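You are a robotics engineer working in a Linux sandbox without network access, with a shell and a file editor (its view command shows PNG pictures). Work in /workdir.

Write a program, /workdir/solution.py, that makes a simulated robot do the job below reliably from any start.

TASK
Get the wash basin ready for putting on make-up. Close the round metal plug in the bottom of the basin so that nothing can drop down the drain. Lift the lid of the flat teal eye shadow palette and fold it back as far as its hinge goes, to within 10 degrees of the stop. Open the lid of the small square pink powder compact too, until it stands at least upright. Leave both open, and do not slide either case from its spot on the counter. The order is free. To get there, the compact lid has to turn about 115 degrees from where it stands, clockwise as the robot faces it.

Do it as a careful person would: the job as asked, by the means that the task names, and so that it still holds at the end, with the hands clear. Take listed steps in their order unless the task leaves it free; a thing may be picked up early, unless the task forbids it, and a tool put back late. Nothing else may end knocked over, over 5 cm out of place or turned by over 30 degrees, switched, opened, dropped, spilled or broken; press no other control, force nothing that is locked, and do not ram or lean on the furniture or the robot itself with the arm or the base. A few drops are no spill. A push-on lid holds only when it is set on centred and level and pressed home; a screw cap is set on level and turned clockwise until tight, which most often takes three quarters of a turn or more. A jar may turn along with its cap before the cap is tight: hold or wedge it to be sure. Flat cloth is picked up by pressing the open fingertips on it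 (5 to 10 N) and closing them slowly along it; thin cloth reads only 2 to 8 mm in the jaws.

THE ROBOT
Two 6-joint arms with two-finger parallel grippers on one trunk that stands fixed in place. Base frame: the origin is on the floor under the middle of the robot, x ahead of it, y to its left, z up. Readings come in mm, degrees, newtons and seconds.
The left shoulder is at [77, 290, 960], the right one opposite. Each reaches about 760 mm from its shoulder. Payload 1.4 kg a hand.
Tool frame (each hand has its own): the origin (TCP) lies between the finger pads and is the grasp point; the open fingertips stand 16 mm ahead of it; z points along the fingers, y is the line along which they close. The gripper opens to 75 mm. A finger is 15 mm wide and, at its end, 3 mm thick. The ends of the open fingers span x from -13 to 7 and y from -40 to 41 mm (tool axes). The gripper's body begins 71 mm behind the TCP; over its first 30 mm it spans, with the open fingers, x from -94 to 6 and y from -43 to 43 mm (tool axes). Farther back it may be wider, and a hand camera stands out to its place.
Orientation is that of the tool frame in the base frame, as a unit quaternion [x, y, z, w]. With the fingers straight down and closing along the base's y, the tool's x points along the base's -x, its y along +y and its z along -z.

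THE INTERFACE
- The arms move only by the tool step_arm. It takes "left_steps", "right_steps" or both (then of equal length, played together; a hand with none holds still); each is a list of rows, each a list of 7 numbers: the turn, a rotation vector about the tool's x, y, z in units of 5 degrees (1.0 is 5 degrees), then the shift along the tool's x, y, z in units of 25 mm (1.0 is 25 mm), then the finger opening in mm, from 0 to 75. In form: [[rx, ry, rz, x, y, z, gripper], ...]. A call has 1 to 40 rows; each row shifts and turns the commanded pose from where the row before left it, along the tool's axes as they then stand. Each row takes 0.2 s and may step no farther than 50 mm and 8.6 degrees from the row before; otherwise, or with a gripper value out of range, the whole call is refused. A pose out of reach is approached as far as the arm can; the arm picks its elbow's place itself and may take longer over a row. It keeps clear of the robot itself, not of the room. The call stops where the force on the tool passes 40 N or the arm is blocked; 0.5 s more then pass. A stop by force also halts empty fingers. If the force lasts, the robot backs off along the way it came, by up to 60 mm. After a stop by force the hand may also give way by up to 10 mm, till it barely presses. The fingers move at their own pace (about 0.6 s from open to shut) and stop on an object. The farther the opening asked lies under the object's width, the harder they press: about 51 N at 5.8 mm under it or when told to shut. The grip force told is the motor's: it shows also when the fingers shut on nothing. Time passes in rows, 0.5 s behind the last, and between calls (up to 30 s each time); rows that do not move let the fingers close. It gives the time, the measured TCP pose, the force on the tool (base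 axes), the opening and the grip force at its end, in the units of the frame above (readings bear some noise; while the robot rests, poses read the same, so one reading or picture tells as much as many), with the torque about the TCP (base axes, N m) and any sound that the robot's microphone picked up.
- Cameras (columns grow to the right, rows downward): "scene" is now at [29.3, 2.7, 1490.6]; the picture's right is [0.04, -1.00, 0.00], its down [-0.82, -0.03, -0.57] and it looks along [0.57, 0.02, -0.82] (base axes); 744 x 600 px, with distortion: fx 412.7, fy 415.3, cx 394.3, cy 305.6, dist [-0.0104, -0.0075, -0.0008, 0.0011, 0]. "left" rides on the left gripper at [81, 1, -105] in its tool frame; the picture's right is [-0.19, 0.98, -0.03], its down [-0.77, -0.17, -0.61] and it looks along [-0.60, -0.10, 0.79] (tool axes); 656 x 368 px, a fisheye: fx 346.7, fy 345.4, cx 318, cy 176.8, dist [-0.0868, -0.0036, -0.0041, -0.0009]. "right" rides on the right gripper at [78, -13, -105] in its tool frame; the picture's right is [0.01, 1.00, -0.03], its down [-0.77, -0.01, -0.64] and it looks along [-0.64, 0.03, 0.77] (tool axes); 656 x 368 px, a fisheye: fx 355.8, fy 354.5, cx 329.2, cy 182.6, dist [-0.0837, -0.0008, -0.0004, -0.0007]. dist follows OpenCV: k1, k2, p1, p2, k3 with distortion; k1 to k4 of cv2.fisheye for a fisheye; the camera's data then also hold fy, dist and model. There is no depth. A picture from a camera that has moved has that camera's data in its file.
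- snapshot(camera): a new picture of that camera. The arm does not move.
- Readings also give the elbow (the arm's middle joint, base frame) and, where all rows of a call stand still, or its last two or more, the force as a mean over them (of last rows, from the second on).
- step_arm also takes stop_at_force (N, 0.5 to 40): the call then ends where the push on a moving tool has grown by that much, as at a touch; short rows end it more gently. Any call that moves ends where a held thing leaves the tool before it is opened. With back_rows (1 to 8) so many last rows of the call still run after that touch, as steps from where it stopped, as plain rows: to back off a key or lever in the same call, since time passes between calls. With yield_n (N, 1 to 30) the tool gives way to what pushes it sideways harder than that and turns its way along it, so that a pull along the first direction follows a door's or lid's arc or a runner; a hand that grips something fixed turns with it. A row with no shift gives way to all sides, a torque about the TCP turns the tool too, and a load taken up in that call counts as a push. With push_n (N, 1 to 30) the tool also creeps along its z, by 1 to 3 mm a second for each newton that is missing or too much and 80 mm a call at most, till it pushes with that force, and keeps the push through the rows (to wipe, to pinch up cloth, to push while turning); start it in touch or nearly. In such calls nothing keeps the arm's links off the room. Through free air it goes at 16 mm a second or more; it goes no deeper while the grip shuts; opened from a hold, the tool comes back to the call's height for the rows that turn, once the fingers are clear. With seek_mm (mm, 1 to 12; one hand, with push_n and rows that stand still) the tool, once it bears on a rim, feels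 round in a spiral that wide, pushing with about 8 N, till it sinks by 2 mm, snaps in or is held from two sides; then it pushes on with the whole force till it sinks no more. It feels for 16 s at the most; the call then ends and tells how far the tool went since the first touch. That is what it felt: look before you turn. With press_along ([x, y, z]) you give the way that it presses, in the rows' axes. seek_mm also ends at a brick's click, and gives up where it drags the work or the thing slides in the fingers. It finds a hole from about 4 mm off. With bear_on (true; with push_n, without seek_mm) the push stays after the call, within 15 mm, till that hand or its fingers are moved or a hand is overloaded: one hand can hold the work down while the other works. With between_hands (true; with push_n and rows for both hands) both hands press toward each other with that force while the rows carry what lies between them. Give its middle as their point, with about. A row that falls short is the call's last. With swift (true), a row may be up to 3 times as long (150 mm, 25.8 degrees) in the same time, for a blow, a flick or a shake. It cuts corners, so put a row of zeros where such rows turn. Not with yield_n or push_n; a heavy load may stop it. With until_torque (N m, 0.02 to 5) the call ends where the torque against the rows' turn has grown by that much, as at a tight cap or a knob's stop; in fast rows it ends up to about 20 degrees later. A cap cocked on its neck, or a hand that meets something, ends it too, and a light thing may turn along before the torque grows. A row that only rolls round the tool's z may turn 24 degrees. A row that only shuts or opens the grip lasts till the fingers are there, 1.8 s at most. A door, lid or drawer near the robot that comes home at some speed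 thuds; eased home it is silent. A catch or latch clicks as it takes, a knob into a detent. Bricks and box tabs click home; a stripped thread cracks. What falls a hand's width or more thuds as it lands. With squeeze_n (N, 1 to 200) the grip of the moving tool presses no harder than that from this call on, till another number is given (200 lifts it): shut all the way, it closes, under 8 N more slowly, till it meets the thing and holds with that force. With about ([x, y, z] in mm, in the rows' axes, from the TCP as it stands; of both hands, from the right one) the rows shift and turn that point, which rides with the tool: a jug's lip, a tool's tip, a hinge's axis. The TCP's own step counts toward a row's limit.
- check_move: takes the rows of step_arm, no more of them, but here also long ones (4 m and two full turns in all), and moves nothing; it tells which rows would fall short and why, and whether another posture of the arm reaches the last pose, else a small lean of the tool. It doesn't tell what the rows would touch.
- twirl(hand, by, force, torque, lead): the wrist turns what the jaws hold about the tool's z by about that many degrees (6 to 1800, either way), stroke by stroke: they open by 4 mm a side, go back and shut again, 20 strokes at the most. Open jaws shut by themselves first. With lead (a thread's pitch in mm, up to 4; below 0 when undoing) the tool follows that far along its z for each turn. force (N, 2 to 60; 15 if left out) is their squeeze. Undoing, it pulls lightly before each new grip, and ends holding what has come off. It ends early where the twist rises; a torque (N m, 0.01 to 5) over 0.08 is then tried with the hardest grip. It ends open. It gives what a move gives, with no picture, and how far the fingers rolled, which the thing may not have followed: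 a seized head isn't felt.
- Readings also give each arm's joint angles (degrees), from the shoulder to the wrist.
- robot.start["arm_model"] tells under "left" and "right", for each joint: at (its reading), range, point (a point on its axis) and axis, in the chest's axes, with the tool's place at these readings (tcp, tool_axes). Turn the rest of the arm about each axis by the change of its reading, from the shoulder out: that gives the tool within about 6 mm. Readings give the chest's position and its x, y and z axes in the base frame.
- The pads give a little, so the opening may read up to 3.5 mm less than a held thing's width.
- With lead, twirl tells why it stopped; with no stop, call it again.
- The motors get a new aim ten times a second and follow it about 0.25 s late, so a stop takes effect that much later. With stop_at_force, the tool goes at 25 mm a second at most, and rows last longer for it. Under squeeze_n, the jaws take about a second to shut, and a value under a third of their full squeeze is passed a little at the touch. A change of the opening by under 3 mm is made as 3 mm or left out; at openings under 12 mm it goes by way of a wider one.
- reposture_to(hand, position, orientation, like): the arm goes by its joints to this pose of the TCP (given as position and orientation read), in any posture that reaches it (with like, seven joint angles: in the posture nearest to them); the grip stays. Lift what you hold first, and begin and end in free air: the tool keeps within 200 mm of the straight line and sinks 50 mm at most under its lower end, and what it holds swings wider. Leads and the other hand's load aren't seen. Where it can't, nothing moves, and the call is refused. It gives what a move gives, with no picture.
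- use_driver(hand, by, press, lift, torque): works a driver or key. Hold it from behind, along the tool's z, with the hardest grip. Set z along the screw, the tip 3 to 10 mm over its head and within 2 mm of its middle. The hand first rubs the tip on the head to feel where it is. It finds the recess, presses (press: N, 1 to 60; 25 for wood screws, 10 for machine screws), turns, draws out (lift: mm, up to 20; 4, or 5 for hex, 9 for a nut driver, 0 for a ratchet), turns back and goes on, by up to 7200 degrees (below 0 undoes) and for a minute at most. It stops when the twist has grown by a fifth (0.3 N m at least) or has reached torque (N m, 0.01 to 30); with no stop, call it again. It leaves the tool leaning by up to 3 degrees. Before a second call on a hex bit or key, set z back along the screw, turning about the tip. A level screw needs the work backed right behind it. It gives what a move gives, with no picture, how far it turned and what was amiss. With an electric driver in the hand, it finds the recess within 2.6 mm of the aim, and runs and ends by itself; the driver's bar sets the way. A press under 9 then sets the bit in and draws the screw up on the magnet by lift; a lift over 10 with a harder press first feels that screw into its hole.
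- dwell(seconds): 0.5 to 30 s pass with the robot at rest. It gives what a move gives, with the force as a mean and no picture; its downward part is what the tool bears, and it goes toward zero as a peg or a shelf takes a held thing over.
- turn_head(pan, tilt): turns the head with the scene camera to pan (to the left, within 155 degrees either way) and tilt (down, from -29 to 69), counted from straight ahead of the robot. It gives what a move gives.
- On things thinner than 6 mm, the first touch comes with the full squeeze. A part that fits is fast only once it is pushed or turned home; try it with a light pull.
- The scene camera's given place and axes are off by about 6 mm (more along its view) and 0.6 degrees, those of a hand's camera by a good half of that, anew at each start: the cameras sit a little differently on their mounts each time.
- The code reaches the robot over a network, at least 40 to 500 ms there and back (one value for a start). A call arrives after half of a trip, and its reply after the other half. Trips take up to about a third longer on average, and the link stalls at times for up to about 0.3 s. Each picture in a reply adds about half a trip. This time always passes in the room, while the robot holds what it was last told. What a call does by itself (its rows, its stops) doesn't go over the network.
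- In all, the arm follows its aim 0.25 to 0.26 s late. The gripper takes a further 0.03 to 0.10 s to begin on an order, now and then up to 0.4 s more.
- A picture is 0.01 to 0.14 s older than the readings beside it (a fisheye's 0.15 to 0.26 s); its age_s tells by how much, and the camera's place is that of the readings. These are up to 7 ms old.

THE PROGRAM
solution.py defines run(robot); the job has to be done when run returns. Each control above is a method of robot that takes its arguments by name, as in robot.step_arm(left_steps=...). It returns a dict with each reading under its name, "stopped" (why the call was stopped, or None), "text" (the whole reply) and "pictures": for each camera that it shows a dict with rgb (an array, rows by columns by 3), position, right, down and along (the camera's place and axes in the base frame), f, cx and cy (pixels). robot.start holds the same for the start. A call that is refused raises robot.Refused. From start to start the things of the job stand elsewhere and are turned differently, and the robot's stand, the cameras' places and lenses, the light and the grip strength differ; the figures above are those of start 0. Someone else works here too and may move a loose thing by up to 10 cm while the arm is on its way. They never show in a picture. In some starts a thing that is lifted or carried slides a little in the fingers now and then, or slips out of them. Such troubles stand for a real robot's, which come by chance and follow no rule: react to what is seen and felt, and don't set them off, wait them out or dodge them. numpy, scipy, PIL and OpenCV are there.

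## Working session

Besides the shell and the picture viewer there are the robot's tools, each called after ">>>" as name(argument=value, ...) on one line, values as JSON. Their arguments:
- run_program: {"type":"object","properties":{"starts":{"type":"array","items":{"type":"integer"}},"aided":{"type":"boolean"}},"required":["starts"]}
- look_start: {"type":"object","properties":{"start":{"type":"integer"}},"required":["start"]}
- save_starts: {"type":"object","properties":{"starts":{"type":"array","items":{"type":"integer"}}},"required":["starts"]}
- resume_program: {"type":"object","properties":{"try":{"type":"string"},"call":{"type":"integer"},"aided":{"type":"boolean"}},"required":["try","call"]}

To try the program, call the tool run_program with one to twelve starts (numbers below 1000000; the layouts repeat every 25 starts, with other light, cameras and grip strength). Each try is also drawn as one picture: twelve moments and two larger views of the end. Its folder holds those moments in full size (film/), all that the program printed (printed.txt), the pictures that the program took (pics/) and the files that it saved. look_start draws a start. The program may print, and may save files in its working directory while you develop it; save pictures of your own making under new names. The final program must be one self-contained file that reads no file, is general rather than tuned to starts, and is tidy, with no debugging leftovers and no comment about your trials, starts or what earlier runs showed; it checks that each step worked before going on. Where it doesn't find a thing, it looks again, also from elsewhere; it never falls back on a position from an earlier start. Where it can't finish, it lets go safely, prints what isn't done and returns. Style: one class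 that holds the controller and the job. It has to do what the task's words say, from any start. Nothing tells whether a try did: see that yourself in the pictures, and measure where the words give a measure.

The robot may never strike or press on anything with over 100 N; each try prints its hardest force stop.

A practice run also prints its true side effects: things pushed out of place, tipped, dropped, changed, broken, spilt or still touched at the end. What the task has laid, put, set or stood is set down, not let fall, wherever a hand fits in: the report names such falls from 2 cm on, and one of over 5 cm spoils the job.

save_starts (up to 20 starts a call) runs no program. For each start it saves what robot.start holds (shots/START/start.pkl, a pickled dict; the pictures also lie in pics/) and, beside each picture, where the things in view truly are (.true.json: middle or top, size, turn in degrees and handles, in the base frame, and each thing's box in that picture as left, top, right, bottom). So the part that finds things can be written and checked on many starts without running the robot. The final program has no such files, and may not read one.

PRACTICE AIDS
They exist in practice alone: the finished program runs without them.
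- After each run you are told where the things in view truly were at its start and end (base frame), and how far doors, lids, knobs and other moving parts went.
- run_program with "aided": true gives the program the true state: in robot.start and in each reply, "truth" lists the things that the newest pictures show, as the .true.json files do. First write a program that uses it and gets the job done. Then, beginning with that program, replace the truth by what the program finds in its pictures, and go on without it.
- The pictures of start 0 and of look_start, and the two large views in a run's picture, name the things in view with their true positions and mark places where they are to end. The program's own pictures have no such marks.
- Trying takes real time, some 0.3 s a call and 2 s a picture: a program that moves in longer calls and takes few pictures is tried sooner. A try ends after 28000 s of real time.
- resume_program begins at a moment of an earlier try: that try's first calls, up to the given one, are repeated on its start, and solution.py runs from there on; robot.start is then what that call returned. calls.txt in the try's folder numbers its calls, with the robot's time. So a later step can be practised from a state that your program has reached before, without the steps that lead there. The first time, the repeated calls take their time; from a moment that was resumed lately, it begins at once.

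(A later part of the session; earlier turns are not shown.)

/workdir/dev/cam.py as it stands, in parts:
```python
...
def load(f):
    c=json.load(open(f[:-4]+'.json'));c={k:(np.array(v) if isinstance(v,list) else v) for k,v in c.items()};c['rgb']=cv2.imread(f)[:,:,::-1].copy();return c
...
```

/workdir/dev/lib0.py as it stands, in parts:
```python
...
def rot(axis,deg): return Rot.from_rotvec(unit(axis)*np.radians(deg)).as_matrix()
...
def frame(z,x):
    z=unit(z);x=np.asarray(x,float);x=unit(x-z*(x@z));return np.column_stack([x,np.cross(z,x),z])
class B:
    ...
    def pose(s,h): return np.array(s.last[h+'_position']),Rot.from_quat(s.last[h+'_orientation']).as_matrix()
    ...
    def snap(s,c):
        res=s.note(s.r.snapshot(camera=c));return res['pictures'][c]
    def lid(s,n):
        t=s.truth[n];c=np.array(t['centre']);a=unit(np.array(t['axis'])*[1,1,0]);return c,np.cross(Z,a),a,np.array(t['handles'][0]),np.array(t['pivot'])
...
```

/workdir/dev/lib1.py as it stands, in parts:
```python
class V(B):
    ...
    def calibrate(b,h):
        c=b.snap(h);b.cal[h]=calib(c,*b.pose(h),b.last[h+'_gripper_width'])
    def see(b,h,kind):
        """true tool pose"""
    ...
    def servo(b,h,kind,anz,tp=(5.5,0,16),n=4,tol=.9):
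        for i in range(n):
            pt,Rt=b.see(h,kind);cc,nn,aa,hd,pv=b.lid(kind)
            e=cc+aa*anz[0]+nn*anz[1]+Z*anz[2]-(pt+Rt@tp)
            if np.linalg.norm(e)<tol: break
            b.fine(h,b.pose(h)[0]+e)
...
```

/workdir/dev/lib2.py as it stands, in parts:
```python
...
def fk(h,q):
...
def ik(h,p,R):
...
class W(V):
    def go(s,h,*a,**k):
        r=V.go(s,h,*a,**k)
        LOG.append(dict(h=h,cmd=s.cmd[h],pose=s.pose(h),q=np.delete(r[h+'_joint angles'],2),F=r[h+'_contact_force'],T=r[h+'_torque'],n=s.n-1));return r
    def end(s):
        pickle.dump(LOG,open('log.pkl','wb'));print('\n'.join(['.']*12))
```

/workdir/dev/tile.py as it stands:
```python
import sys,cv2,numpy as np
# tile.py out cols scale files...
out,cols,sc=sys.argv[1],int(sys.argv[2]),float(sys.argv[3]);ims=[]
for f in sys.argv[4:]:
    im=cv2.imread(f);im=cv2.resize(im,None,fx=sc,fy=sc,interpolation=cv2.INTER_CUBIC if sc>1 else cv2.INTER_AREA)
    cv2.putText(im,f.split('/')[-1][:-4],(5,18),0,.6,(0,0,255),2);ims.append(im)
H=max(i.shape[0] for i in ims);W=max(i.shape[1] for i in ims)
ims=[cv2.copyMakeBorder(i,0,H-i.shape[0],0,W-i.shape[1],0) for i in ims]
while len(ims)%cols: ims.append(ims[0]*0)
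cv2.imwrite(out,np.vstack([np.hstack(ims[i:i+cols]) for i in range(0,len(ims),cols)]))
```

>>> run_program(starts=[20], aided=true)

```text
start 20: the program ran to its end; ended at 180 s after 92 calls; force stops 0; side effects: none; picture: runs/010_start20/film.png
truly, at the start (base frame, mm): basin stopper middle [558.0, -75.0, 695.0], slid to 14.0 (shut 0.0, open 14.0); compact lid middle [651.0, 222.0, 808.0], turned to -0.0 degrees (shut 0.0, open 115.0); compact lid middle [282.0, -99.0, 806.0], turned to -0.0 degrees (shut 0.0, open 115.0); bath soap box middle [509.0, -349.0, 1049.0], turned -138.0 degrees; soap pump middle [473.0, -282.0, 967.0], slid to -0.0 (shut 0.0, open 12.0); soap bottle middle [467.0, -286.0, 869.0], turned -173.0 degrees; small rubber duck middle [551.0, -296.0, 1053.0], turned -168.0 degrees; sprayer trigger middle [232.0, -472.0, 679.0], turned to -0.0 degrees (shut 0.0, open 9.0); framed picture middle [111.0, -728.0, 915.0], turned -138.0 degrees; bidet sprayer middle [263.0, -492.0, 659.0], turned 132.0 degrees; body lotion bottle middle [68.0, -667.0, 834.0], turned -150.0 degrees; flush lever middle [108.0, -474.0, 679.0], turned to -0.0 degrees (shut 0.0, open 32.0); tip-out tray middle [452.0, 101.0, 659.0], turned to -0.0 degrees (shut 0.0, open 40.0); eye shadow palette middle [651.0, 222.0, 798.0], turned 173.0 degrees; powder compact middle [282.0, -100.0, 797.0], turned 129.0 degrees; toothbrush middle [599.0, -296.0, 1124.0], turned -48.0 degrees
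truly, at the end (base frame, mm): basin stopper middle [558.0, -75.0, 695.0], slid to 14.0 (shut 0.0, open 14.0); compact lid middle [651.0, 222.0, 808.0], turned to -0.0 degrees (shut 0.0, open 115.0); compact lid middle [282.0, -99.0, 806.0], turned to -0.0 degrees (shut 0.0, open 115.0); powder compact middle [282.0, -100.0, 797.0], turned 129.0 degrees; soap pump middle [473.0, -282.0, 967.0], slid to -0.0 (shut 0.0, open 12.0); soap bottle middle [467.0, -286.0, 869.0], turned -173.0 degrees; small rubber duck middle [551.0, -296.0, 1053.0], turned -168.0 degrees; bath soap box middle [509.0, -349.0, 1049.0], turned -138.0 degrees; cold basin tap middle [599.0, -245.0, 841.0], turned to 0.0 degrees (shut 0.0, open 120.0); drain lift rod middle [651.0, -220.0, 864.0], slid to -0.0 (shut 0.0, open 20.0); toothbrush middle [599.0, -296.0, 1124.0], turned -48.0 degrees; hot basin tap middle [681.0, -171.0, 841.0], turned to 0.0 degrees (shut 0.0, open 120.0); tip-out tray middle [452.0, 101.0, 659.0], turned to -0.0 degrees (shut 0.0, open 40.0); eye shadow palette middle [651.0, 222.0, 798.0], turned 173.0 degrees; bathroom light switch middle [623.0, 347.0, 1197.0], turned to 50.0 degrees (shut 0.0, open 50.0); fan switch middle [658.0, 308.0, 1188.0], turned to -0.0 degrees (shut 0.0, open 50.0)
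truly, parts that move: basin stopper slides from 0 (shut) to 14 (open) mm: 14 at the start, 14 to 14 on the way, 14 at the end; compact lid turns from 0 (shut) to 115 (open) degrees: -0 at the start, -0 to -0 on the way, -0 at the end; compact lid turns from 0 (shut) to 115 (open) degrees: -0 at the start, -0 to -0 on the way, -0 at the end; soap pump slides from 0 (shut) to 12 (open) mm: -0 at the start, -0 to -0 on the way, -0 at the end; sprayer trigger turns from 0 (shut) to 9 (open) degrees: -0 at the start, -0 to -0 on the way, -0 at the end; flush lever turns from 0 (shut) to 32 (open) degrees: -0 at the start, -0 to -0 on the way, -0 at the end; tip-out tray turns from 0 (shut) to 40 (open) degrees: -0 at the start, -0 to -0 on the way, -0 at the end; cold basin tap turns from 0 (shut) to 120 (open) degrees: 0 at the start, 0 to 0 on the way, 0 at the end
1  t 2.9 p [ 327.2 -153.3  928.9] err [-2.8 -3.3 -1.1] [-0.2  0.3  0.3] F [1.3, -1.1, 0.1] g 74.9 None
[28.7 18.5 94.4 67.1 90.   2.2] [28.5, 18.0, 0.0, 95.3, 67.0, 90.0, 1.7]
68  t 125.4 p [518.5 -97.5 904.3] err [-1.5  2.5  4.3] [ 0.3 -0.1 -0. ] F [-5.9, -0.9, 0.0] g 74.9 None
89  t 174.0 p [ 332.5 -150.6  926.1] err [ 2.5 -0.6 -3.9] [-0.4  0.3  0.1] F [1.5, -0.6, -1.2] g 74.9 None
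90  t 178.0 p [ 330.9 -149.3  929.5] err [ 0.9  0.7 -0.5] [-0.2  0.3  0.2] F [4.9, 0.8, 1.6] g 74.9 None
91  t 179.1 p [ 332.6 -150.9  929.4] err [ 2.6 -0.9 -0.6] [-0.1  0.5 39.2] F [3.2, 0.0, 1.1] g 74.9 None
   TEXT right hand out of reach, approached as far as the arm can: row 2 (row 2: joint 6 at its end (1 is at the shoulder); short by 1.0 mm and 7.0 degrees)
, 77.0, 90.4, 15.0]
left_elbow: [130.2, 281.1, 1218.9]
right_position: [332.6, -150.9, 929.4]
right_orientation: [0.742, 0.67, -0.004, -0.001]
right_contact_force: [3.2, 0.0, 1.1]
right_torque: [-0.01, 0.0, 0.01]
right_gripper_width: 74.9
right_finger_force: 0.0
right_joint angles: [21.4, 5.1, 0.0, 110.7, 64.6, 90.0, 117.3]
right_elbow: [99.8, -284.1, 1223.1]
right hand out of reach, approached as far as the arm can: row 2 (row 2: joint 6 at its end (1 is at the shoulder); short by 1.0 mm and 7.0 degrees)
right joints allow a turn about the tool's z of: [0.0, -250.0]
chest position: [0.1, -0.1, 960.2]
chest axes: [[1.0, 0.0, 0.0], [0.0, 1.0, 0.0], [0.0, 0.0, 1.0]]
head pan, tilt: [0.0, 55.7]
92  t 180.1 p [ 332.6 -150.9  929.4] err [ 2.6 -0.9 -0.6] [-0.1  0.5 39.2] F [3.4, -0.1, 0.7] g 74.9 None
.
.
.
.
.
.
.
.
.
.
.
.
```

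```bash
cd /workdir/dev; cat > a1.py <<'E'
for f in('lib0','vis0','lib1','lib2'): exec(open(f+'.py').read())
np.set_printoptions(precision=2,floatmode='fixed',sign=' ')
L=pickle.load(open('../runs/010_start20/log.pkl','rb'))[:88]
E=[];T=[];Q=[]
for l in L:
    q=ik('right',*l['pose']);qc=ik('right',*l['cmd']);J=fk('right',q)[2]
    E.append(qc-q);T.append(J.T@np.r_[np.array(l['F'])/1000,l['T']]);Q.append(q)
E=np.array(E);T=np.array(T);Q=np.array(Q)
print('ik-read',(Q-[l['q'] for l in L]).std(0),(Q-[l['q'] for l in L]).mean(0))
dQ=np.diff(Q,axis=0,prepend=Q[:1])
for j in range(6):
    o=f'j{j} slope Nm/rad {np.polyfit(np.radians(E[:,j]),T[:,j],1)} corr {np.corrcoef(E[:,j],T[:,j])[0,1]:.2f}'
    for sl in(slice(1,31),slice(68,88)):
        for s in(1,-1):
            m=dQ[sl,j]*s>.15;o+=f' | {E[sl][m,j].mean():.2f}+-{E[sl][m,j].std():.2f}'
    print(o)
print(E[35:67])
E
python3 a1.py
```

```text
ik-read [ 0.04  0.05  0.08  0.08  0.06  0.06] [ 0.01  0.00  0.00  0.00 -0.01  0.00]
j0 slope Nm/rad [-35.65  -0.05] corr -0.51 | 0.14+-0.13 | -0.37+-0.07 | 0.16+-0.12 | -0.24+-0.07
j1 slope Nm/rad [-23.75   0.01] corr -0.54 | 0.41+-0.20 | -0.53+-0.23 | 0.43+-0.11 | -0.88+-0.32
j2 slope Nm/rad [-47.78   0.12] corr -0.46 | 0.20+-0.18 | -0.52+-0.26 | 0.41+-0.28 | -0.16+-0.23
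j3 slope Nm/rad [-3.42  0.00] corr -0.04 | 0.22+-0.18 | -0.22+-0.19 | 0.25+-0.19 | -0.39+-0.23
j4 slope Nm/rad [ 4.25  0.01] corr 0.15 | 0.23+-0.22 | -0.22+-0.16 | 0.25+-0.20 | 0.01+-0.15
j5 slope Nm/rad [-6.01 -0.00] corr -0.61 | 0.27+-0.18 | -0.28+-0.17 | 0.44+-0.08 | -0.24+-0.18
[[ 0.10  0.06  0.37 -0.02  0.33  0.12]
 [ 0.14  0.37  0.25  0.26  0.09  0.14]
 [ 0.19  0.45  0.22  0.19  0.25  0.19]
 [ 0.29  0.36  0.27  0.10  0.43  0.31]
 [ 0.32  0.43  0.50  0.09  0.37  0.44]
 [-0.03  0.47  0.47 -0.08  0.13  0.06]
 [ 0.13  0.46  0.48  0.14  0.32  0.35]
 [ 0.24  0.30  0.17 -0.13  0.48  0.44]
 [ 0.11  0.04  0.01 -0.35  0.16  0.19]
 [ 0.13 -0.11 -0.20 -0.40  0.12  0.22]
 [-0.18 -0.39 -0.20 -0.50 -0.13 -0.09]
 [-0.21 -0.53 -0.11 -0.39 -0.19 -0.13]
 [-0.33 -0.68  0.12 -0.53 -0.21 -0.23]
 [-0.32 -0.86 -0.04 -0.61 -0.24 -0.33]
 [-0.37 -0.75 -0.11 -0.35 -0.24 -0.36]
 [-0.32 -1.07  0.19 -0.60 -0.20 -0.32]
 [-0.10 -0.65 -0.21 -0.14 -0.02 -0.19]
 [-0.18 -0.88  0.00 -0.48 -0.18 -0.27]
 [-0.25 -0.95  0.25 -0.61 -0.20 -0.59]
 [-0.34 -1.07  0.14 -0.80 -0.23 -0.20]
 [-0.17 -0.61  0.11 -0.16 -0.04 -0.02]
 [-0.07 -0.45  0.38 -0.13  0.08  0.18]
 [ 0.03 -0.36  0.65 -0.37  0.30  0.42]
 [ 0.19 -0.12  0.73 -0.11  0.39  0.57]
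 [ 0.08  0.12  0.37 -0.11  0.21  0.34]
 [ 0.19  0.22  0.24 -0.32  0.42  0.45]
 [ 0.03  0.36  0.47 -0.22  0.20  0.39]
 [ 0.23  0.28  0.34 -0.13  0.38  0.58]
 [ 0.15  0.42  0.19  0.15  0.34  0.49]
 [ 0.23  0.32  0.40 -0.09  0.52  0.69]
 [ 0.19  0.29  0.33 -0.08  0.48  0.64]
 [ 0.23  0.38  0.57 -0.06  0.31  0.32]]
```

```bash
cd /workdir; cat >> dev/lib2.py <<'E'
    KP=np.array([80,80,80,20,10,10.])
    def loaded(s,h,p,R,F,at,T=np.zeros(3)):
        """command that makes the hand at pose p,R exert force F at point at"""
        q=ik(h,p,R);J=fk(h,q)[2];tau=J.T@np.r_[F/1000,np.cross(at-p,F)/1000+T]
        return fk(h,q+np.degrees(tau/s.KP))[:2]
    def tell(s,*names):
        o='      '
        for n in names:
            t=s.truth.get(n,{});o+=' '.join(f'{k} {t[k]}' for k in('centre','now','yaw','tilt') if k in t)+' | '
        print(o)
E
cat > dev/e6.py <<'E'
def run(robot):
    b=W(robot);h='right'
    c,n,a,hd,pv=b.lid('clid')
    R=frame(-Z,-n)
    b.go(h,hd+Z*80,R);b.calibrate(h)
    b.go(h,c+Z*45,R)
    b.servo(h,'clid',[0,-20,12],n=1)
    b.servo(h,'clid',[0,-22,-1.5])
    b.go(h,g=0);b.go(h);pt,Rt=b.see(h,'clid');b.tell('clid','powder compact')
    c,n,a,hd,pv=b.lid('clid')
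    p0,R0=b.pose(h);pv=p0+R0@Rt.T@(pv-pt)
    for fz,fx,ang in[(10,3,0),(20,7,0),(20,7,3),(20,7,6),(20,7,9),(20,7,12),(20,7,16),(20,7,20),(20,7,25),(10,3,25),(2,0,25),(2,0,30)]:
        E=rot(a,ang);b.go(h,*b.loaded(h,pv+E@(p0-pv),E@R0,n*fx-Z*fz,pv-Z*12),mm=3,deg=1.5,tag=f'{fz} {fx} {ang}');b.snap(h);b.tell('clid','powder compact')
    b.go(h,g=75);b.snap(h);b.tell('clid','powder compact')
    b.go(h,b.cmd[h][0]+Z*50);b.snap(h);b.tell('clid','powder compact')
    b.end()
E
cat > dev/mk <<'E'
#!/bin/sh
cd /workdir; cat dev/lib0.py dev/vis0.py dev/lib1.py dev/lib2.py dev/$1.py > solution.py
E
chmod +x dev/mk; dev/mk e6
```

```text
(no output)
```

>>> run_program(starts=[20], aided=true)

```text
start 20: the program ran to its end; ended at 37 s after 43 calls; force stops 0; side effects: none; picture: runs/011_start20/film.png
truly, at the start (base frame, mm): basin stopper middle [558.0, -75.0, 695.0], slid to 14.0 (shut 0.0, open 14.0); compact lid middle [651.0, 222.0, 808.0], turned to -0.0 degrees (shut 0.0, open 115.0); compact lid middle [282.0, -99.0, 806.0], turned to -0.0 degrees (shut 0.0, open 115.0); bath soap box middle [509.0, -349.0, 1049.0], turned -138.0 degrees; soap pump middle [473.0, -282.0, 967.0], slid to -0.0 (shut 0.0, open 12.0); soap bottle middle [467.0, -286.0, 869.0], turned -173.0 degrees; small rubber duck middle [551.0, -296.0, 1053.0], turned -168.0 degrees; sprayer trigger middle [232.0, -472.0, 679.0], turned to -0.0 degrees (shut 0.0, open 9.0); framed picture middle [111.0, -728.0, 915.0], turned -138.0 degrees; bidet sprayer middle [263.0, -492.0, 659.0], turned 132.0 degrees; body lotion bottle middle [68.0, -667.0, 834.0], turned -150.0 degrees; flush lever middle [108.0, -474.0, 679.0], turned to -0.0 degrees (shut 0.0,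 open 32.0); tip-out tray middle [452.0, 101.0, 659.0], turned to -0.0 degrees (shut 0.0, open 40.0); eye shadow palette middle [651.0, 222.0, 798.0], turned 173.0 degrees; powder compact middle [282.0, -100.0, 797.0], turned 129.0 degrees; toothbrush middle [599.0, -296.0, 1124.0], turned -48.0 degrees
truly, at the end (base frame, mm): basin stopper middle [558.0, -75.0, 695.0], slid to 14.0 (shut 0.0, open 14.0); compact lid middle [651.0, 222.0, 808.0], turned to -0.0 degrees (shut 0.0, open 115.0); compact lid middle [278.0, -106.0, 806.0], turned to -0.0 degrees (shut 0.0, open 115.0); powder compact middle [277.0, -106.0, 797.0], turned 131.0 degrees; soap bottle middle [467.0, -286.0, 869.0], turned -173.0 degrees; soap pump middle [473.0, -282.0, 967.0], slid to -0.0 (shut 0.0, open 12.0); tip-out tray middle [452.0, 101.0, 659.0], turned to -0.0 degrees (shut 0.0, open 40.0); cold basin tap middle [599.0, -245.0, 841.0], turned to 0.0 degrees (shut 0.0, open 120.0); eye shadow palette middle [651.0, 222.0, 798.0], turned 173.0 degrees; bathroom light switch middle [623.0, 347.0, 1197.0], turned to 50.0 degrees (shut 0.0, open 50.0); bath soap box middle [509.0, -349.0, 1049.0], turned -138.0 degrees; small rubber duck middle [551.0, -296.0, 1053.0], turned -168.0 degrees; fan switch middle [658.0, 308.0, 1188.0], turned to -0.0 degrees (shut 0.0, open 50.0); sprayer trigger middle [232.0, -472.0, 679.0], turned to -0.0 degrees (shut 0.0, open 9.0); toilet roll middle [343.0, -315.0, 528.0], turned 132.0 degrees; drain lift rod middle [651.0, -220.0, 864.0], slid to -0.0 (shut 0.0, open 20.0)
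truly, parts that move: basin stopper slides from 0 (shut) to 14 (open) mm: 14 at the start, 14 to 14 on the way, 14 at the end; compact lid turns from 0 (shut) to 115 (open) degrees: -0 at the start, -0 to -0 on the way, -0 at the end; compact lid turns from 0 (shut) to 115 (open) degrees: -0 at the start, -0 to -0 on the way, 0 at the end; soap pump slides from 0 (shut) to 12 (open) mm: -0 at the start, -0 to -0 on the way, -0 at the end; sprayer trigger turns from 0 (shut) to 9 (open) degrees: -0 at the start, -0 to -0 on the way, -0 at the end; flush lever turns from 0 (shut) to 32 (open) degrees: -0 at the start, -0 to -0 on the way, -0 at the end; tip-out tray turns from 0 (shut) to 40 (open) degrees: -0 at the start, -0 to -0 on the way, -0 at the end; cold basin tap turns from 0 (shut) to 120 (open) degrees: 0 at the start, 0 to 0 on the way, 0 at the end

20 20 7 3 t 20.6 p [ 273.5 -116.1  816.3] err [-17.5 -12.1  14.8] [-2.7  4.2  0.2] F [1.3, 0.6, 13.0] g 54.2 None
      centre [283.0, -99.0, 806.0] now 0.0 | centre [283.0, -99.0, 798.0] yaw 130.0 tilt 0 | 
22 20 7 6 t 21.9 p [ 273.1 -116.6  815.7] err [-14.1  -9.5  12.6] [-1.9  3.7  0.3] F [1.4, 0.6, 12.3] g 54.2 None
      centre [283.0, -99.0, 807.0] now 0.0 | centre [283.0, -99.0, 798.0] yaw 130.0 tilt 1 | 
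24 20 7 9 t 23.3 p [ 271.8 -116.3  814.7] err [-11.5  -5.9  10.4] [-1.4  3.1  0.5] F [0.1, -1.4, 10.5] g 54.2 None
      centre [283.0, -99.0, 807.0] now 0.0 | centre [283.0, -99.0, 799.0] yaw 130.0 tilt 3 | 
26 20 7 12 t 24.6 p [ 270.8 -117.1  814.3] err [-8.4 -3.4  9.2] [-0.7  2.1  0.5] F [0.9, -0.6, 12.1] g 54.2 None
      centre [282.0, -99.0, 809.0] now 0.0 | centre [283.0, -99.0, 800.0] yaw 130.0 tilt 6 | 
28 20 7 16 t 26.2 p [ 270.2 -118.   813.9] err [-3.5  0.3  8.3] [-0.3  1.7  0.6] F [1.5, -0.8, 8.9] g 54.2 None
      centre [282.0, -100.0, 810.0] now 0.0 | centre [283.0, -99.0, 801.0] yaw 130.0 tilt 9 | 
30 20 7 20 t 27.8 p [ 268.9 -119.4  813.3] err [0.9 3.6 7.9] [0.7 0.2 0.6] F [0.2, -0.9, 9.1] g 54.2 None
      centre [281.0, -101.0, 812.0] now 0.0 | centre [282.0, -99.0, 803.0] yaw 130.0 tilt 13 | 
32 20 7 25 t 29.5 p [ 267.5 -120.8  812. ] err [6.6 8.  7.8] [ 1.8 -1.2  0.4] F [1.2, -1.1, 6.6] g 54.2 None
      centre [280.0, -102.0, 814.0] now 0.0 | centre [282.0, -100.0, 805.0] yaw 129.0 tilt 18 | 
34 10 3 25 t 31.0 p [ 267.5 -121.3  812.3] err [5.4 5.9 1.5] [ 1.3 -0.8 -0.1] F [3.7, 2.6, 0.8] g 54.2 None
      centre [279.0, -102.0, 814.0] now 0.0 | centre [281.0, -100.0, 805.0] yaw 129.0 tilt 18 | 
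36 2 0 25 t 32.6 p [ 262.7 -125.2  813.2] err [-1.2  0.1 -3.4] [-0.1  0.4 -0.2] F [0.5, -0.3, -1.7] g 54.2 None
      centre [275.0, -107.0, 814.0] now -0.0 | centre [277.0, -105.0, 805.0] yaw 129.0 tilt 17 | 
38 2 0 30 t 34.3 p [ 260.4 -127.4  814.4] err [-1.8 -0.8 -1.9] [-0.3  0.8 -0.1] F [1.8, 1.7, 0.0] g 54.2 None
      centre [273.0, -109.0, 817.0] now 0.0 | centre [275.0, -107.0, 809.0] yaw 129.0 tilt 22 | 
40  t 35.6 p [ 260.3 -127.3  814.4] err [-1.9 -0.7 -1.9] [-0.3  0.8 -0.1] F [3.1, 1.0, -0.7] g 74.9 None
      centre [278.0, -106.0, 806.0] now -0.0 | centre [277.0, -106.0, 797.0] yaw 131.0 tilt 0 | 
42  t 37.0 p [ 259.2 -126.7  861.5] err [-3.  -0.1 -4.8] [-0.   0.7 -0. ] F [-0.1, -1.5, -3.7] g 74.9 None
      centre [278.0, -106.0, 806.0] now -0.0 | centre [277.0, -106.0, 797.0] yaw 131.0 tilt 0 | 
.
.
.
.
.
.
.
.
.
.
.
.
```

```bash
cd /workdir; grep -v '^\.$' $(ls -d runs/* | tail -1)/printed.txt | tail -32 | cut -c1-200
```

```text
13  t 13.9 p [ 273.  -117.7  817.7] err [-2.1  1.4  0.5] [ 0.1 -0.1  0.1] F [0.2, 0.3, -0.6] g 54.6 None
14  t 14.8 p [ 273.  -117.7  817.7] err [-2.1  1.4  0.5] [ 0.1 -0.1  0.1] F [-0.5, 0.1, -0.7] g 54.6 None
   see 108 0.19 true-read [-5.3  6.1  1.2] [ 4.1 -8.8  0.8] tip a,n,z [  0.2 -21.9  -3.8]
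      centre [283.0, -100.0, 806.0] now -0.0 | centre [282.0, -100.0, 797.0] yaw 129.0 tilt 0 | 
16 10 3 0 t 16.8 p [ 273.3 -116.7  817.4] err [-8.4 -5.6  9.5] [-1.3  1.8  0. ] F [-3.4, -3.3, 6.5] g 54.6 None
      centre [283.0, -100.0, 806.0] now 0.0 | centre [283.0, -100.0, 798.0] yaw 129.0 tilt 0 | 
18 20 7 0 t 19.1 p [ 272.8 -115.2  817.1] err [-21.8 -14.1  17.6] [-3.1  4.4  0.2] F [-3.4, -3.3, 14.8] g 54.6 None
      centre [283.0, -99.0, 806.0] now -0.0 | centre [283.0, -100.0, 797.0] yaw 129.0 tilt 0 | 
20 20 7 3 t 20.6 p [ 273.5 -116.1  816.3] err [-17.5 -12.1  14.8] [-2.7  4.2  0.2] F [1.3, 0.6, 13.0] g 54.2 None
      centre [283.0, -99.0, 806.0] now 0.0 | centre [283.0, -99.0, 798.0] yaw 130.0 tilt 0 | 
22 20 7 6 t 21.9 p [ 273.1 -116.6  815.7] err [-14.1  -9.5  12.6] [-1.9  3.7  0.3] F [1.4, 0.6, 12.3] g 54.2 None
      centre [283.0, -99.0, 807.0] now 0.0 | centre [283.0, -99.0, 798.0] yaw 130.0 tilt 1 | 
24 20 7 9 t 23.3 p [ 271.8 -116.3  814.7] err [-11.5  -5.9  10.4] [-1.4  3.1  0.5] F [0.1, -1.4, 10.5] g 54.2 None
      centre [283.0, -99.0, 807.0] now 0.0 | centre [283.0, -99.0, 799.0] yaw 130.0 tilt 3 | 
26 20 7 12 t 24.6 p [ 270.8 -117.1  814.3] err [-8.4 -3.4  9.2] [-0.7  2.1  0.5] F [0.9, -0.6, 12.1] g 54.2 None
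      centre [282.0, -99.0, 809.0] now 0.0 | centre [283.0, -99.0, 800.0] yaw 130.0 tilt 6 | 
28 20 7 16 t 26.2 p [ 270.2 -118.   813.9] err [-3.5  0.3  8.3] [-0.3  1.7  0.6] F [1.5, -0.8, 8.9] g 54.2 None
      centre [282.0, -100.0, 810.0] now 0.0 | centre [283.0, -99.0, 801.0] yaw 130.0 tilt 9 | 
30 20 7 20 t 27.8 p [ 268.9 -119.4  813.3] err [0.9 3.6 7.9] [0.7 0.2 0.6] F [0.2, -0.9, 9.1] g 54.2 None
      centre [281.0, -101.0, 812.0] now 0.0 | centre [282.0, -99.0, 803.0] yaw 130.0 tilt 13 | 
32 20 7 25 t 29.5 p [ 267.5 -120.8  812. ] err [6.6 8.  7.8] [ 1.8 -1.2  0.4] F [1.2, -1.1, 6.6] g 54.2 None
      centre [280.0, -102.0, 814.0] now 0.0 | centre [282.0, -100.0, 805.0] yaw 129.0 tilt 18 | 
34 10 3 25 t 31.0 p [ 267.5 -121.3  812.3] err [5.4 5.9 1.5] [ 1.3 -0.8 -0.1] F [3.7, 2.6, 0.8] g 54.2 None
      centre [279.0, -102.0, 814.0] now 0.0 | centre [281.0, -100.0, 805.0] yaw 129.0 tilt 18 | 
36 2 0 25 t 32.6 p [ 262.7 -125.2  813.2] err [-1.2  0.1 -3.4] [-0.1  0.4 -0.2] F [0.5, -0.3, -1.7] g 54.2 None
      centre [275.0, -107.0, 814.0] now -0.0 | centre [277.0, -105.0, 805.0] yaw 129.0 tilt 17 | 
38 2 0 30 t 34.3 p [ 260.4 -127.4  814.4] err [-1.8 -0.8 -1.9] [-0.3  0.8 -0.1] F [1.8, 1.7, 0.0] g 54.2 None
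      centre [273.0, -109.0, 817.0] now 0.0 | centre [275.0, -107.0, 809.0] yaw 129.0 tilt 22 | 
40  t 35.6 p [ 260.3 -127.3  814.4] err [-1.9 -0.7 -1.9] [-0.3  0.8 -0.1] F [3.1, 1.0, -0.7] g 74.9 None
      centre [278.0, -106.0, 806.0] now -0.0 | centre [277.0, -106.0, 797.0] yaw 131.0 tilt 0 | 
42  t 37.0 p [ 259.2 -126.7  861.5] err [-3.  -0.1 -4.8] [-0.   0.7 -0. ] F [-0.1, -1.5, -3.7] g 74.9 None
      centre [278.0, -106.0, 806.0] now -0.0 | centre [277.0, -106.0, 797.0] yaw 131.0 tilt 0 | 
```

```bash
cd /workdir/dev; cat > a2.py <<'E'
import sys
for f in('lib0','vis0','lib1','lib2'): exec(open(f+'.py').read())
np.set_printoptions(precision=2,floatmode='fixed',sign=' ')
L=pickle.load(open(sys.argv[1]+'/log.pkl','rb'))[int(sys.argv[2]):int(sys.argv[3])]
for l in L:
    h=l['h'];q=ik(h,*l['pose']);qc=ik(h,*l['cmd']);J=fk(h,q)[2]
    print(l['n'],qc-q,-J.T@np.r_[np.array(l['F'])/1000,l['T']],l['T'])
E
python3 a2.py ../runs/011_start20 -15 -4
sed -i "s/print('\\\\n'.join(\['.'\]\*12))/print('\\\\n'*3000+'.')/" lib2.py; grep -n "3000" lib2.py
cat > e7.py <<'E'
def run(robot):
    b=W(robot);h='right'
    c,n,a,hd,pv=b.lid('clid')
    R=frame(-Z,-n)
    b.go(h,hd+Z*80,R);b.calibrate(h)
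    b.go(h,c+Z*45,R,g=44)
    b.servo(h,'clid',[0,38,20],n=1)
    b.servo(h,'clid',[0,36,-3],n=2)
    b.servo(h,'clid',[0,27,-3])
    b.go(h,g=0);b.go(h);b.snap(h);b.tell('clid','powder compact')
    b.go(h,b.cmd[h][0]+Z*140+n*60,mm=15);b.snap(h);b.tell('clid','powder compact')
    c,n,a,hd,pv=b.lid('clid')
    RL=frame(a,-Z)
    b.go('left',c-a*110-Z*14,RL);b.snap('left');b.snap('scene')
    b.go('left',c-a*65-Z*14,RL);b.snap('left');b.snap('scene');b.snap('right')
    b.end()
E
./mk e7
```

```text
14 [-0.41  0.33 -0.32  0.13  0.07 -0.33] [-0.05 -0.23 -0.24 -0.05  0.07 -0.08] [0.0, 0.01, -0.06]
16 [-0.12  1.24  0.42 -3.81  0.18 -0.10] [ 0.07  1.03 -0.77 -1.41  0.07  0.03] [0.09, 0.07, 0.01]
18 [-0.39  2.54  0.30 -8.17  0.45 -0.20] [ 0.03  3.38  0.75 -1.59  0.19  0.06] [0.28, 0.0, 0.04]
20 [-0.07  1.81  1.04 -7.81  0.66  0.11] [ 0.04  3.40  2.57 -0.28  0.21  0.07] [0.06, 0.31, 0.07]
22 [ 0.11  1.65  1.10 -6.79  0.94  0.30] [ 0.11  3.24  2.63 -0.07  0.20  0.01] [0.07, 0.3, 0.02]
24 [-0.05  1.30  1.28 -5.86  1.02  0.30] [ 0.21  2.43  1.49 -0.46 -0.09  0.13] [-0.07, 0.18, 0.1]
26 [-0.08  1.47  0.93 -4.48  0.94  0.26] [ 0.18  3.02  2.41 -0.00  0.19  0.08] [0.15, 0.33, 0.11]
28 [ 0.04  0.76  1.76 -4.01  1.01  0.35] [ 0.31  2.27  2.03  0.21 -0.02  0.14] [0.07, 0.22, 0.13]
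30 [ 0.03  1.06  1.15 -1.91  0.87  0.34] [ 0.12  2.19  1.82  0.18  0.08  0.06] [0.09, 0.18, 0.1]
32 [ 0.03  0.84  0.94  0.29  0.71  0.17] [ 0.34  1.64  1.62  0.39 -0.07  0.09] [0.09, 0.16, 0.1]
34 [ 0.08 -0.37  0.39  1.47  0.40 -0.24] [ 0.15  0.97  2.15  1.22 -0.05 -0.03] [0.1, -0.05, -0.03]
32:        pickle.dump(LOG,open('log.pkl','wb'));print('\n'*3000+'.')
```

>>> run_program(starts=[20], aided=true)

```text
start 20: the program ran to its end; ended at 41 s after 43 calls; force stops 0; side effects: none; picture: runs/012_start20/film.png
truly, at the start (base frame, mm): basin stopper middle [558.0, -75.0, 695.0], slid to 14.0 (shut 0.0, open 14.0); compact lid middle [651.0, 222.0, 808.0], turned to -0.0 degrees (shut 0.0, open 115.0); compact lid middle [282.0, -99.0, 806.0], turned to -0.0 degrees (shut 0.0, open 115.0); bath soap box middle [509.0, -349.0, 1049.0], turned -138.0 degrees; soap pump middle [473.0, -282.0, 967.0], slid to -0.0 (shut 0.0, open 12.0); soap bottle middle [467.0, -286.0, 869.0], turned -173.0 degrees; small rubber duck middle [551.0, -296.0, 1053.0], turned -168.0 degrees; sprayer trigger middle [232.0, -472.0, 679.0], turned to -0.0 degrees (shut 0.0, open 9.0); framed picture middle [111.0, -728.0, 915.0], turned -138.0 degrees; bidet sprayer middle [263.0, -492.0, 659.0], turned 132.0 degrees; body lotion bottle middle [68.0, -667.0, 834.0], turned -150.0 degrees; flush lever middle [108.0, -474.0, 679.0], turned to -0.0 degrees (shut 0.0, open 32.0); tip-out tray middle [452.0, 101.0, 659.0], turned to -0.0 degrees (shut 0.0, open 40.0); eye shadow palette middle [651.0, 222.0, 798.0], turned 173.0 degrees; powder compact middle [282.0, -100.0, 797.0], turned 129.0 degrees; toothbrush middle [599.0, -296.0, 1124.0], turned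 -48.0 degrees
truly, at the end (base frame, mm): basin stopper middle [558.0, -75.0, 695.0], slid to 14.0 (shut 0.0, open 14.0); compact lid middle [651.0, 222.0, 808.0], turned to -0.0 degrees (shut 0.0, open 115.0); compact lid middle [282.0, -100.0, 806.0], turned to -0.0 degrees (shut 0.0, open 115.0); powder compact middle [282.0, -100.0, 797.0], turned 129.0 degrees; tip-out tray middle [452.0, 101.0, 659.0], turned to -0.0 degrees (shut 0.0, open 40.0); soap bottle middle [467.0, -286.0, 869.0], turned -173.0 degrees; small rubber duck middle [551.0, -296.0, 1053.0], turned -168.0 degrees; cold basin tap middle [599.0, -245.0, 841.0], turned to 0.0 degrees (shut 0.0, open 120.0); bath soap box middle [509.0, -349.0, 1049.0], turned -138.0 degrees; drain lift rod middle [651.0, -220.0, 864.0], slid to -0.0 (shut 0.0, open 20.0); hot basin tap middle [681.0, -171.0, 841.0], turned to 0.0 degrees (shut 0.0, open 120.0); toothbrush middle [599.0, -296.0, 1124.0], turned -48.0 degrees; eye shadow palette middle [651.0, 222.0, 798.0], turned 173.0 degrees
truly, parts that move: basin stopper slides from 0 (shut) to 14 (open) mm: 14 at the start, 14 to 14 on the way, 14 at the end; compact lid turns from 0 (shut) to 115 (open) degrees: -0 at the start, -0 to -0 on the way, -0 at the end; compact lid turns from 0 (shut) to 115 (open) degrees: -0 at the start, -0 to -0 on the way, -0 at the end; soap pump slides from 0 (shut) to 12 (open) mm: -0 at the start, -0 to -0 on the way, -0 at the end; sprayer trigger turns from 0 (shut) to 9 (open) degrees: -0 at the start, -0 to -0 on the way, -0 at the end; flush lever turns from 0 (shut) to 32 (open) degrees: -0 at the start, -0 to -0 on the way, -0 at the end; tip-out tray turns from 0 (shut) to 40 (open) degrees: -0 at the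 start, -0 to -0 on the way, -0 at the end; cold basin tap turns from 0 (shut) to 120 (open) degrees: 0 at the start, 0 to 0 on the way, 0 at the end










































































































































































































































































































































































































































































































































































































































































































































































































































































































































































































































































































































































































































































































































































































































































































































































































































































































































































































































































































































































































































































































































































































































































































































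























































































































































































































































.
```

```bash
cd /workdir; R=$(ls -d runs/* | tail -1); grep -v '^\.*$' $R/printed.txt | tail -9 | cut -c1-250; tail -1 $R/calls.txt; python3 dev/tile.py dev/t.png 3 0.8 $(ls $R/pics/*.png | tail -3)
```

```text
32  t 32.1 p [310.  -85.3 818.9] err [-1.  -2.  -4.2] [-0.2  0.4  0.1] F [0.2, 0.0, -1.7] g 0.0 None
33  t 33.0 p [310.  -85.3 818.9] err [-1.  -2.  -4.2] [-0.2  0.4  0.1] F [0.6, -0.6, -1.1] g 0.0 None
      centre [282.0, -100.0, 806.0] now -0.0 | centre [282.0, -100.0, 797.0] yaw 129.0 tilt 0 | 
35  t 36.1 p [356.2 -45.9 963.8] err [-1.5 -0.3  0.7] [ 0.3 -0.1  0.1] F [-8.0, -6.6, -4.3] g 0.0 None
      centre [282.0, -100.0, 806.0] now -0.0 | centre [282.0, -100.0, 797.0] yaw 129.0 tilt 0 | 
37  t 38.9 p [260.5  79.1 873.3] err [48.8 94.5 81.3] [15.8 34.3 16.1] F [-0.5, 0.8, 3.4] g 74.9 None
   TEXT left hand out of reach, approached as far as the arm can: row 9 (row 9: the arm would meet the robot's body; short by 4.0 mm and 1.0 degrees)
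40  t 40.4 p [261.2  78.8 869.7] err [ 20.7 128.8  77.7] [16.1 34.4 16.3] F [-0.4, -0.7, 2.1] g 74.9 None
   TEXT left hand out of reach, approached as far as the arm can: row 1 (row 1: the arm would meet the robot's body; short by 20.0 mm and 0.0 degrees)
43 41.1 s snapshot
```

View /workdir/dev/t.png

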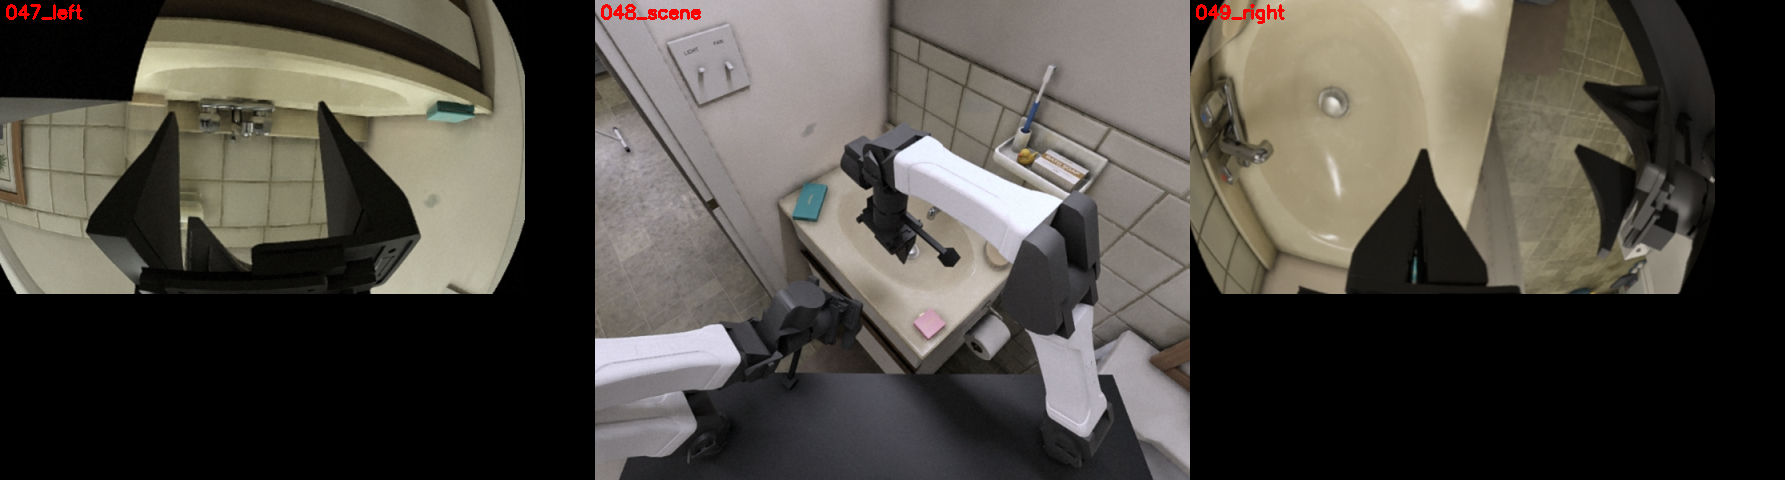

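```bash
cd /workdir/dev; sed -i "s/print('\\\\n'\*3000+'.')/print(('-'*90+'\\\\n')*18)/" lib2.py; grep -n "90" lib2.py | tail -1; sed -n 86,91p ../runs/009_start20/calls.txt
cat > e7.py <<'E'
def run(robot):
    b=W(robot);h='right'
    b.go(h,g=0,squeeze_n=200);b.snap(h)
    c,n,a,hd,pv=b.lid('clid')
    b.go(h,b.cmd[h][0]+Z*20,mm=10)
    b.go(h,b.cmd[h][0]+Z*180+n*130,mm=15);b.snap(h);b.tell('clid','powder compact')
    c,n,a,hd,pv=b.lid('clid')
    RL=frame(a,-Z)
    b.go('left',c-a*110-Z*14,RL);b.snap('left');b.snap('scene')
    b.go('left',c-a*60-Z*14,RL);b.snap('left');b.snap('scene');b.snap('right')
    b.end()
E
./mk e7
```

```text
32:        pickle.dump(LOG,open('log.pkl','wb'));print(('-'*90+'\n')*18)
86 63.5 s step_arm
87 63.7 s snapshot
88 66.7 s step_arm
89 66.9 s snapshot
90 68.7 s step_arm
91 69.0 s snapshot
```

>>> resume_program(try="009_start20", call=89, aided=true)

```text
start 20: the program ran to its end; ended at 79 s after 12 calls; force stops 0; side effects: compact was pushed out of place; compact/lid is still touched; picture: runs/013_start20/film.png
truly, at the start (base frame, mm): basin stopper middle [558.0, -75.0, 695.0], slid to 14.0 (shut 0.0, open 14.0); compact lid middle [651.0, 222.0, 808.0], turned to -0.0 degrees (shut 0.0, open 115.0); compact lid middle [282.0, -99.0, 806.0], turned to -0.0 degrees (shut 0.0, open 115.0); bath soap box middle [509.0, -349.0, 1049.0], turned -138.0 degrees; soap pump middle [473.0, -282.0, 967.0], slid to -0.0 (shut 0.0, open 12.0); soap bottle middle [467.0, -286.0, 869.0], turned -173.0 degrees; small rubber duck middle [551.0, -296.0, 1053.0], turned -168.0 degrees; sprayer trigger middle [232.0, -472.0, 679.0], turned to -0.0 degrees (shut 0.0, open 9.0); framed picture middle [111.0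, -728.0, 915.0], turned -138.0 degrees; bidet sprayer middle [263.0, -492.0, 659.0], turned 132.0 degrees; body lotion bottle middle [68.0, -667.0, 834.0], turned -150.0 degrees; flush lever middle [108.0, -474.0, 679.0], turned to -0.0 degrees (shut 0.0, open 32.0); tip-out tray middle [452.0, 101.0, 659.0], turned to -0.0 degrees (shut 0.0, open 40.0); eye shadow palette middle [651.0, 222.0, 798.0], turned 173.0 degrees; powder compact middle [282.0, -100.0, 797.0], turned 129.0 degrees; toothbrush middle [599.0, -296.0, 1124.0], turned -48.0 degrees
truly, at the end (base frame, mm): basin stopper middle [558.0, -75.0, 695.0], slid to 14.0 (shut 0.0, open 14.0); compact lid middle [651.0, 222.0, 808.0], turned to -0.0 degrees (shut 0.0, open 115.0); compact lid middle [344.0, -42.0, 946.0], turned to 0.0 degrees (shut 0.0, open 115.0); powder compact middle [344.0, -43.0, 938.0], turned 129.0 degrees; soap pump middle [473.0, -282.0, 967.0], slid to -0.0 (shut 0.0, open 12.0); soap bottle middle [467.0, -286.0, 869.0], turned -173.0 degrees; tip-out tray middle [452.0, 101.0, 659.0], turned to -0.0 degrees (shut 0.0, open 40.0); cold basin tap middle [599.0, -245.0, 841.0], turned to 0.0 degrees (shut 0.0, open 120.0); small rubber duck middle [551.0, -296.0, 1053.0], turned -168.0 degrees; drain lift rod middle [651.0, -220.0, 864.0], slid to -0.0 (shut 0.0, open 20.0); hot basin tap middle [681.0, -171.0, 841.0], turned to 0.0 degrees (shut 0.0, open 120.0); bath soap box middle [509.0, -349.0, 1049.0], turned -138.0 degrees; toothbrush middle [599.0, -296.0, 1124.0], turned -48.0 degrees; eye shadow palette middle [651.0, 222.0, 798.0], turned 173.0 degrees
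truly, parts that move: basin stopper slides from 0 (shut) to 14 (open) mm: 14 at the start, 14 to 14 on the way, 14 at the end; compact lid turns from 0 (shut) to 115 (open) degrees: -0 at the start, -0 to -0 on the way, -0 at the end; compact lid turns from 0 (shut) to 115 (open) degrees: -0 at the start, -0 to -0 on the way, 0 at the end; soap pump slides from 0 (shut) to 12 (open) mm: -0 at the start, -0 to -0 on the way, -0 at the end; sprayer trigger turns from 0 (shut) to 9 (open) degrees: -0 at the start, -0 to -0 on the way, -0 at the end; flush lever turns from 0 (shut) to 32 (open) degrees: -0 at the start, -0 to -0 on the way, -0 at the end; tip-out tray turns from 0 (shut) to 40 (open) degrees: -0 at the start, -0 to -0 on the way, -0 at the end; cold basin tap turns from 0 (shut) to 120 (open) degrees: 0 at the start, 0 to 0 on the way, 0 at the end
. 0.] [0. 0. 0.] F [3.2, 2.0, -1.3] g 13.6 None
3  t 69.8 p [305.9 -88.4 833.8] err [-2.2 -1.7 -3.9] [-0.2  0.2  0. ] F [1.7, -0.1, -3.5] g 13.6 None
4  t 72.5 p [370.9 -32.9 958.7] err [-37.8 -28.5 -59. ] [ 0.6 -0.7 -0.1] F [-6.5, -5.3, -3.2] g 13.6 None
   TEXT right hand out of reach, approached as far as the arm can: row 10 (row 10: joint 4 at its end (1 is at the shoulder); short by 5.0 mm and 0.0 degrees)
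      centre [344.0, -42.0, 946.0] now 0.0 | centre [344.0, -43.0, 938.0] yaw 129.0 tilt 1 | 
6  t 76.4 p [279.2  51.4 937.9] err [4.9 8.3 5.9] [1.8 4.6 2.4] F [-0.4, -1.6, 4.3] g 74.9 None
   TEXT left hand out of reach, approached as far as the arm can: row 15 (row 15: joint 3 at its end (1 is at the shoulder); short by 9.0 mm and 6.0 degrees)
9  t 78.0 p [311.1  16.  932.3] err [ 5.1 11.6  0.3] [2.  4.7 2.3] F [-1.8, 4.2, 2.6] g 74.9 None
------------------------------------------------------------------------------------------
------------------------------------------------------------------------------------------
------------------------------------------------------------------------------------------
------------------------------------------------------------------------------------------
------------------------------------------------------------------------------------------
------------------------------------------------------------------------------------------
------------------------------------------------------------------------------------------
------------------------------------------------------------------------------------------
------------------------------------------------------------------------------------------
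------------------------------------------------------------------------------------------
------------------------------------------------------------------------------------------
------------------------------------------------------------------------------------------
------------------------------------------------------------------------------------------
------------------------------------------------------------------------------------------
------------------------------------------------------------------------------------------
------------------------------------------------------------------------------------------
------------------------------------------------------------------------------------------
------------------------------------------------------------------------------------------
```

```bash
cd /workdir; R=$(ls -d runs/* | tail -1); echo $R; grep -v '^-*$' $R/printed.txt | tail -9 | cut -c1-250; tail -1 $R/calls.txt; python3 dev/tile.py dev/t.png 3 0.8 $(ls $R/pics/*.png | tail -3)
```

```text
runs/013_start20
1  t 68.5 p [308.1 -86.7 817.7] err [0. 0. 0.] [0. 0. 0.] F [3.2, 2.0, -1.3] g 13.6 None
3  t 69.8 p [305.9 -88.4 833.8] err [-2.2 -1.7 -3.9] [-0.2  0.2  0. ] F [1.7, -0.1, -3.5] g 13.6 None
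4  t 72.5 p [370.9 -32.9 958.7] err [-37.8 -28.5 -59. ] [ 0.6 -0.7 -0.1] F [-6.5, -5.3, -3.2] g 13.6 None
   TEXT right hand out of reach, approached as far as the arm can: row 10 (row 10: joint 4 at its end (1 is at the shoulder); short by 5.0 mm and 0.0 degrees)
      centre [344.0, -42.0, 946.0] now 0.0 | centre [344.0, -43.0, 938.0] yaw 129.0 tilt 1 | 
6  t 76.4 p [279.2  51.4 937.9] err [4.9 8.3 5.9] [1.8 4.6 2.4] F [-0.4, -1.6, 4.3] g 74.9 None
   TEXT left hand out of reach, approached as far as the arm can: row 15 (row 15: joint 3 at its end (1 is at the shoulder); short by 9.0 mm and 6.0 degrees)
9  t 78.0 p [311.1  16.  932.3] err [ 5.1 11.6  0.3] [2.  4.7 2.3] F [-1.8, 4.2, 2.6] g 74.9 None
101 78.7 s snapshot
```

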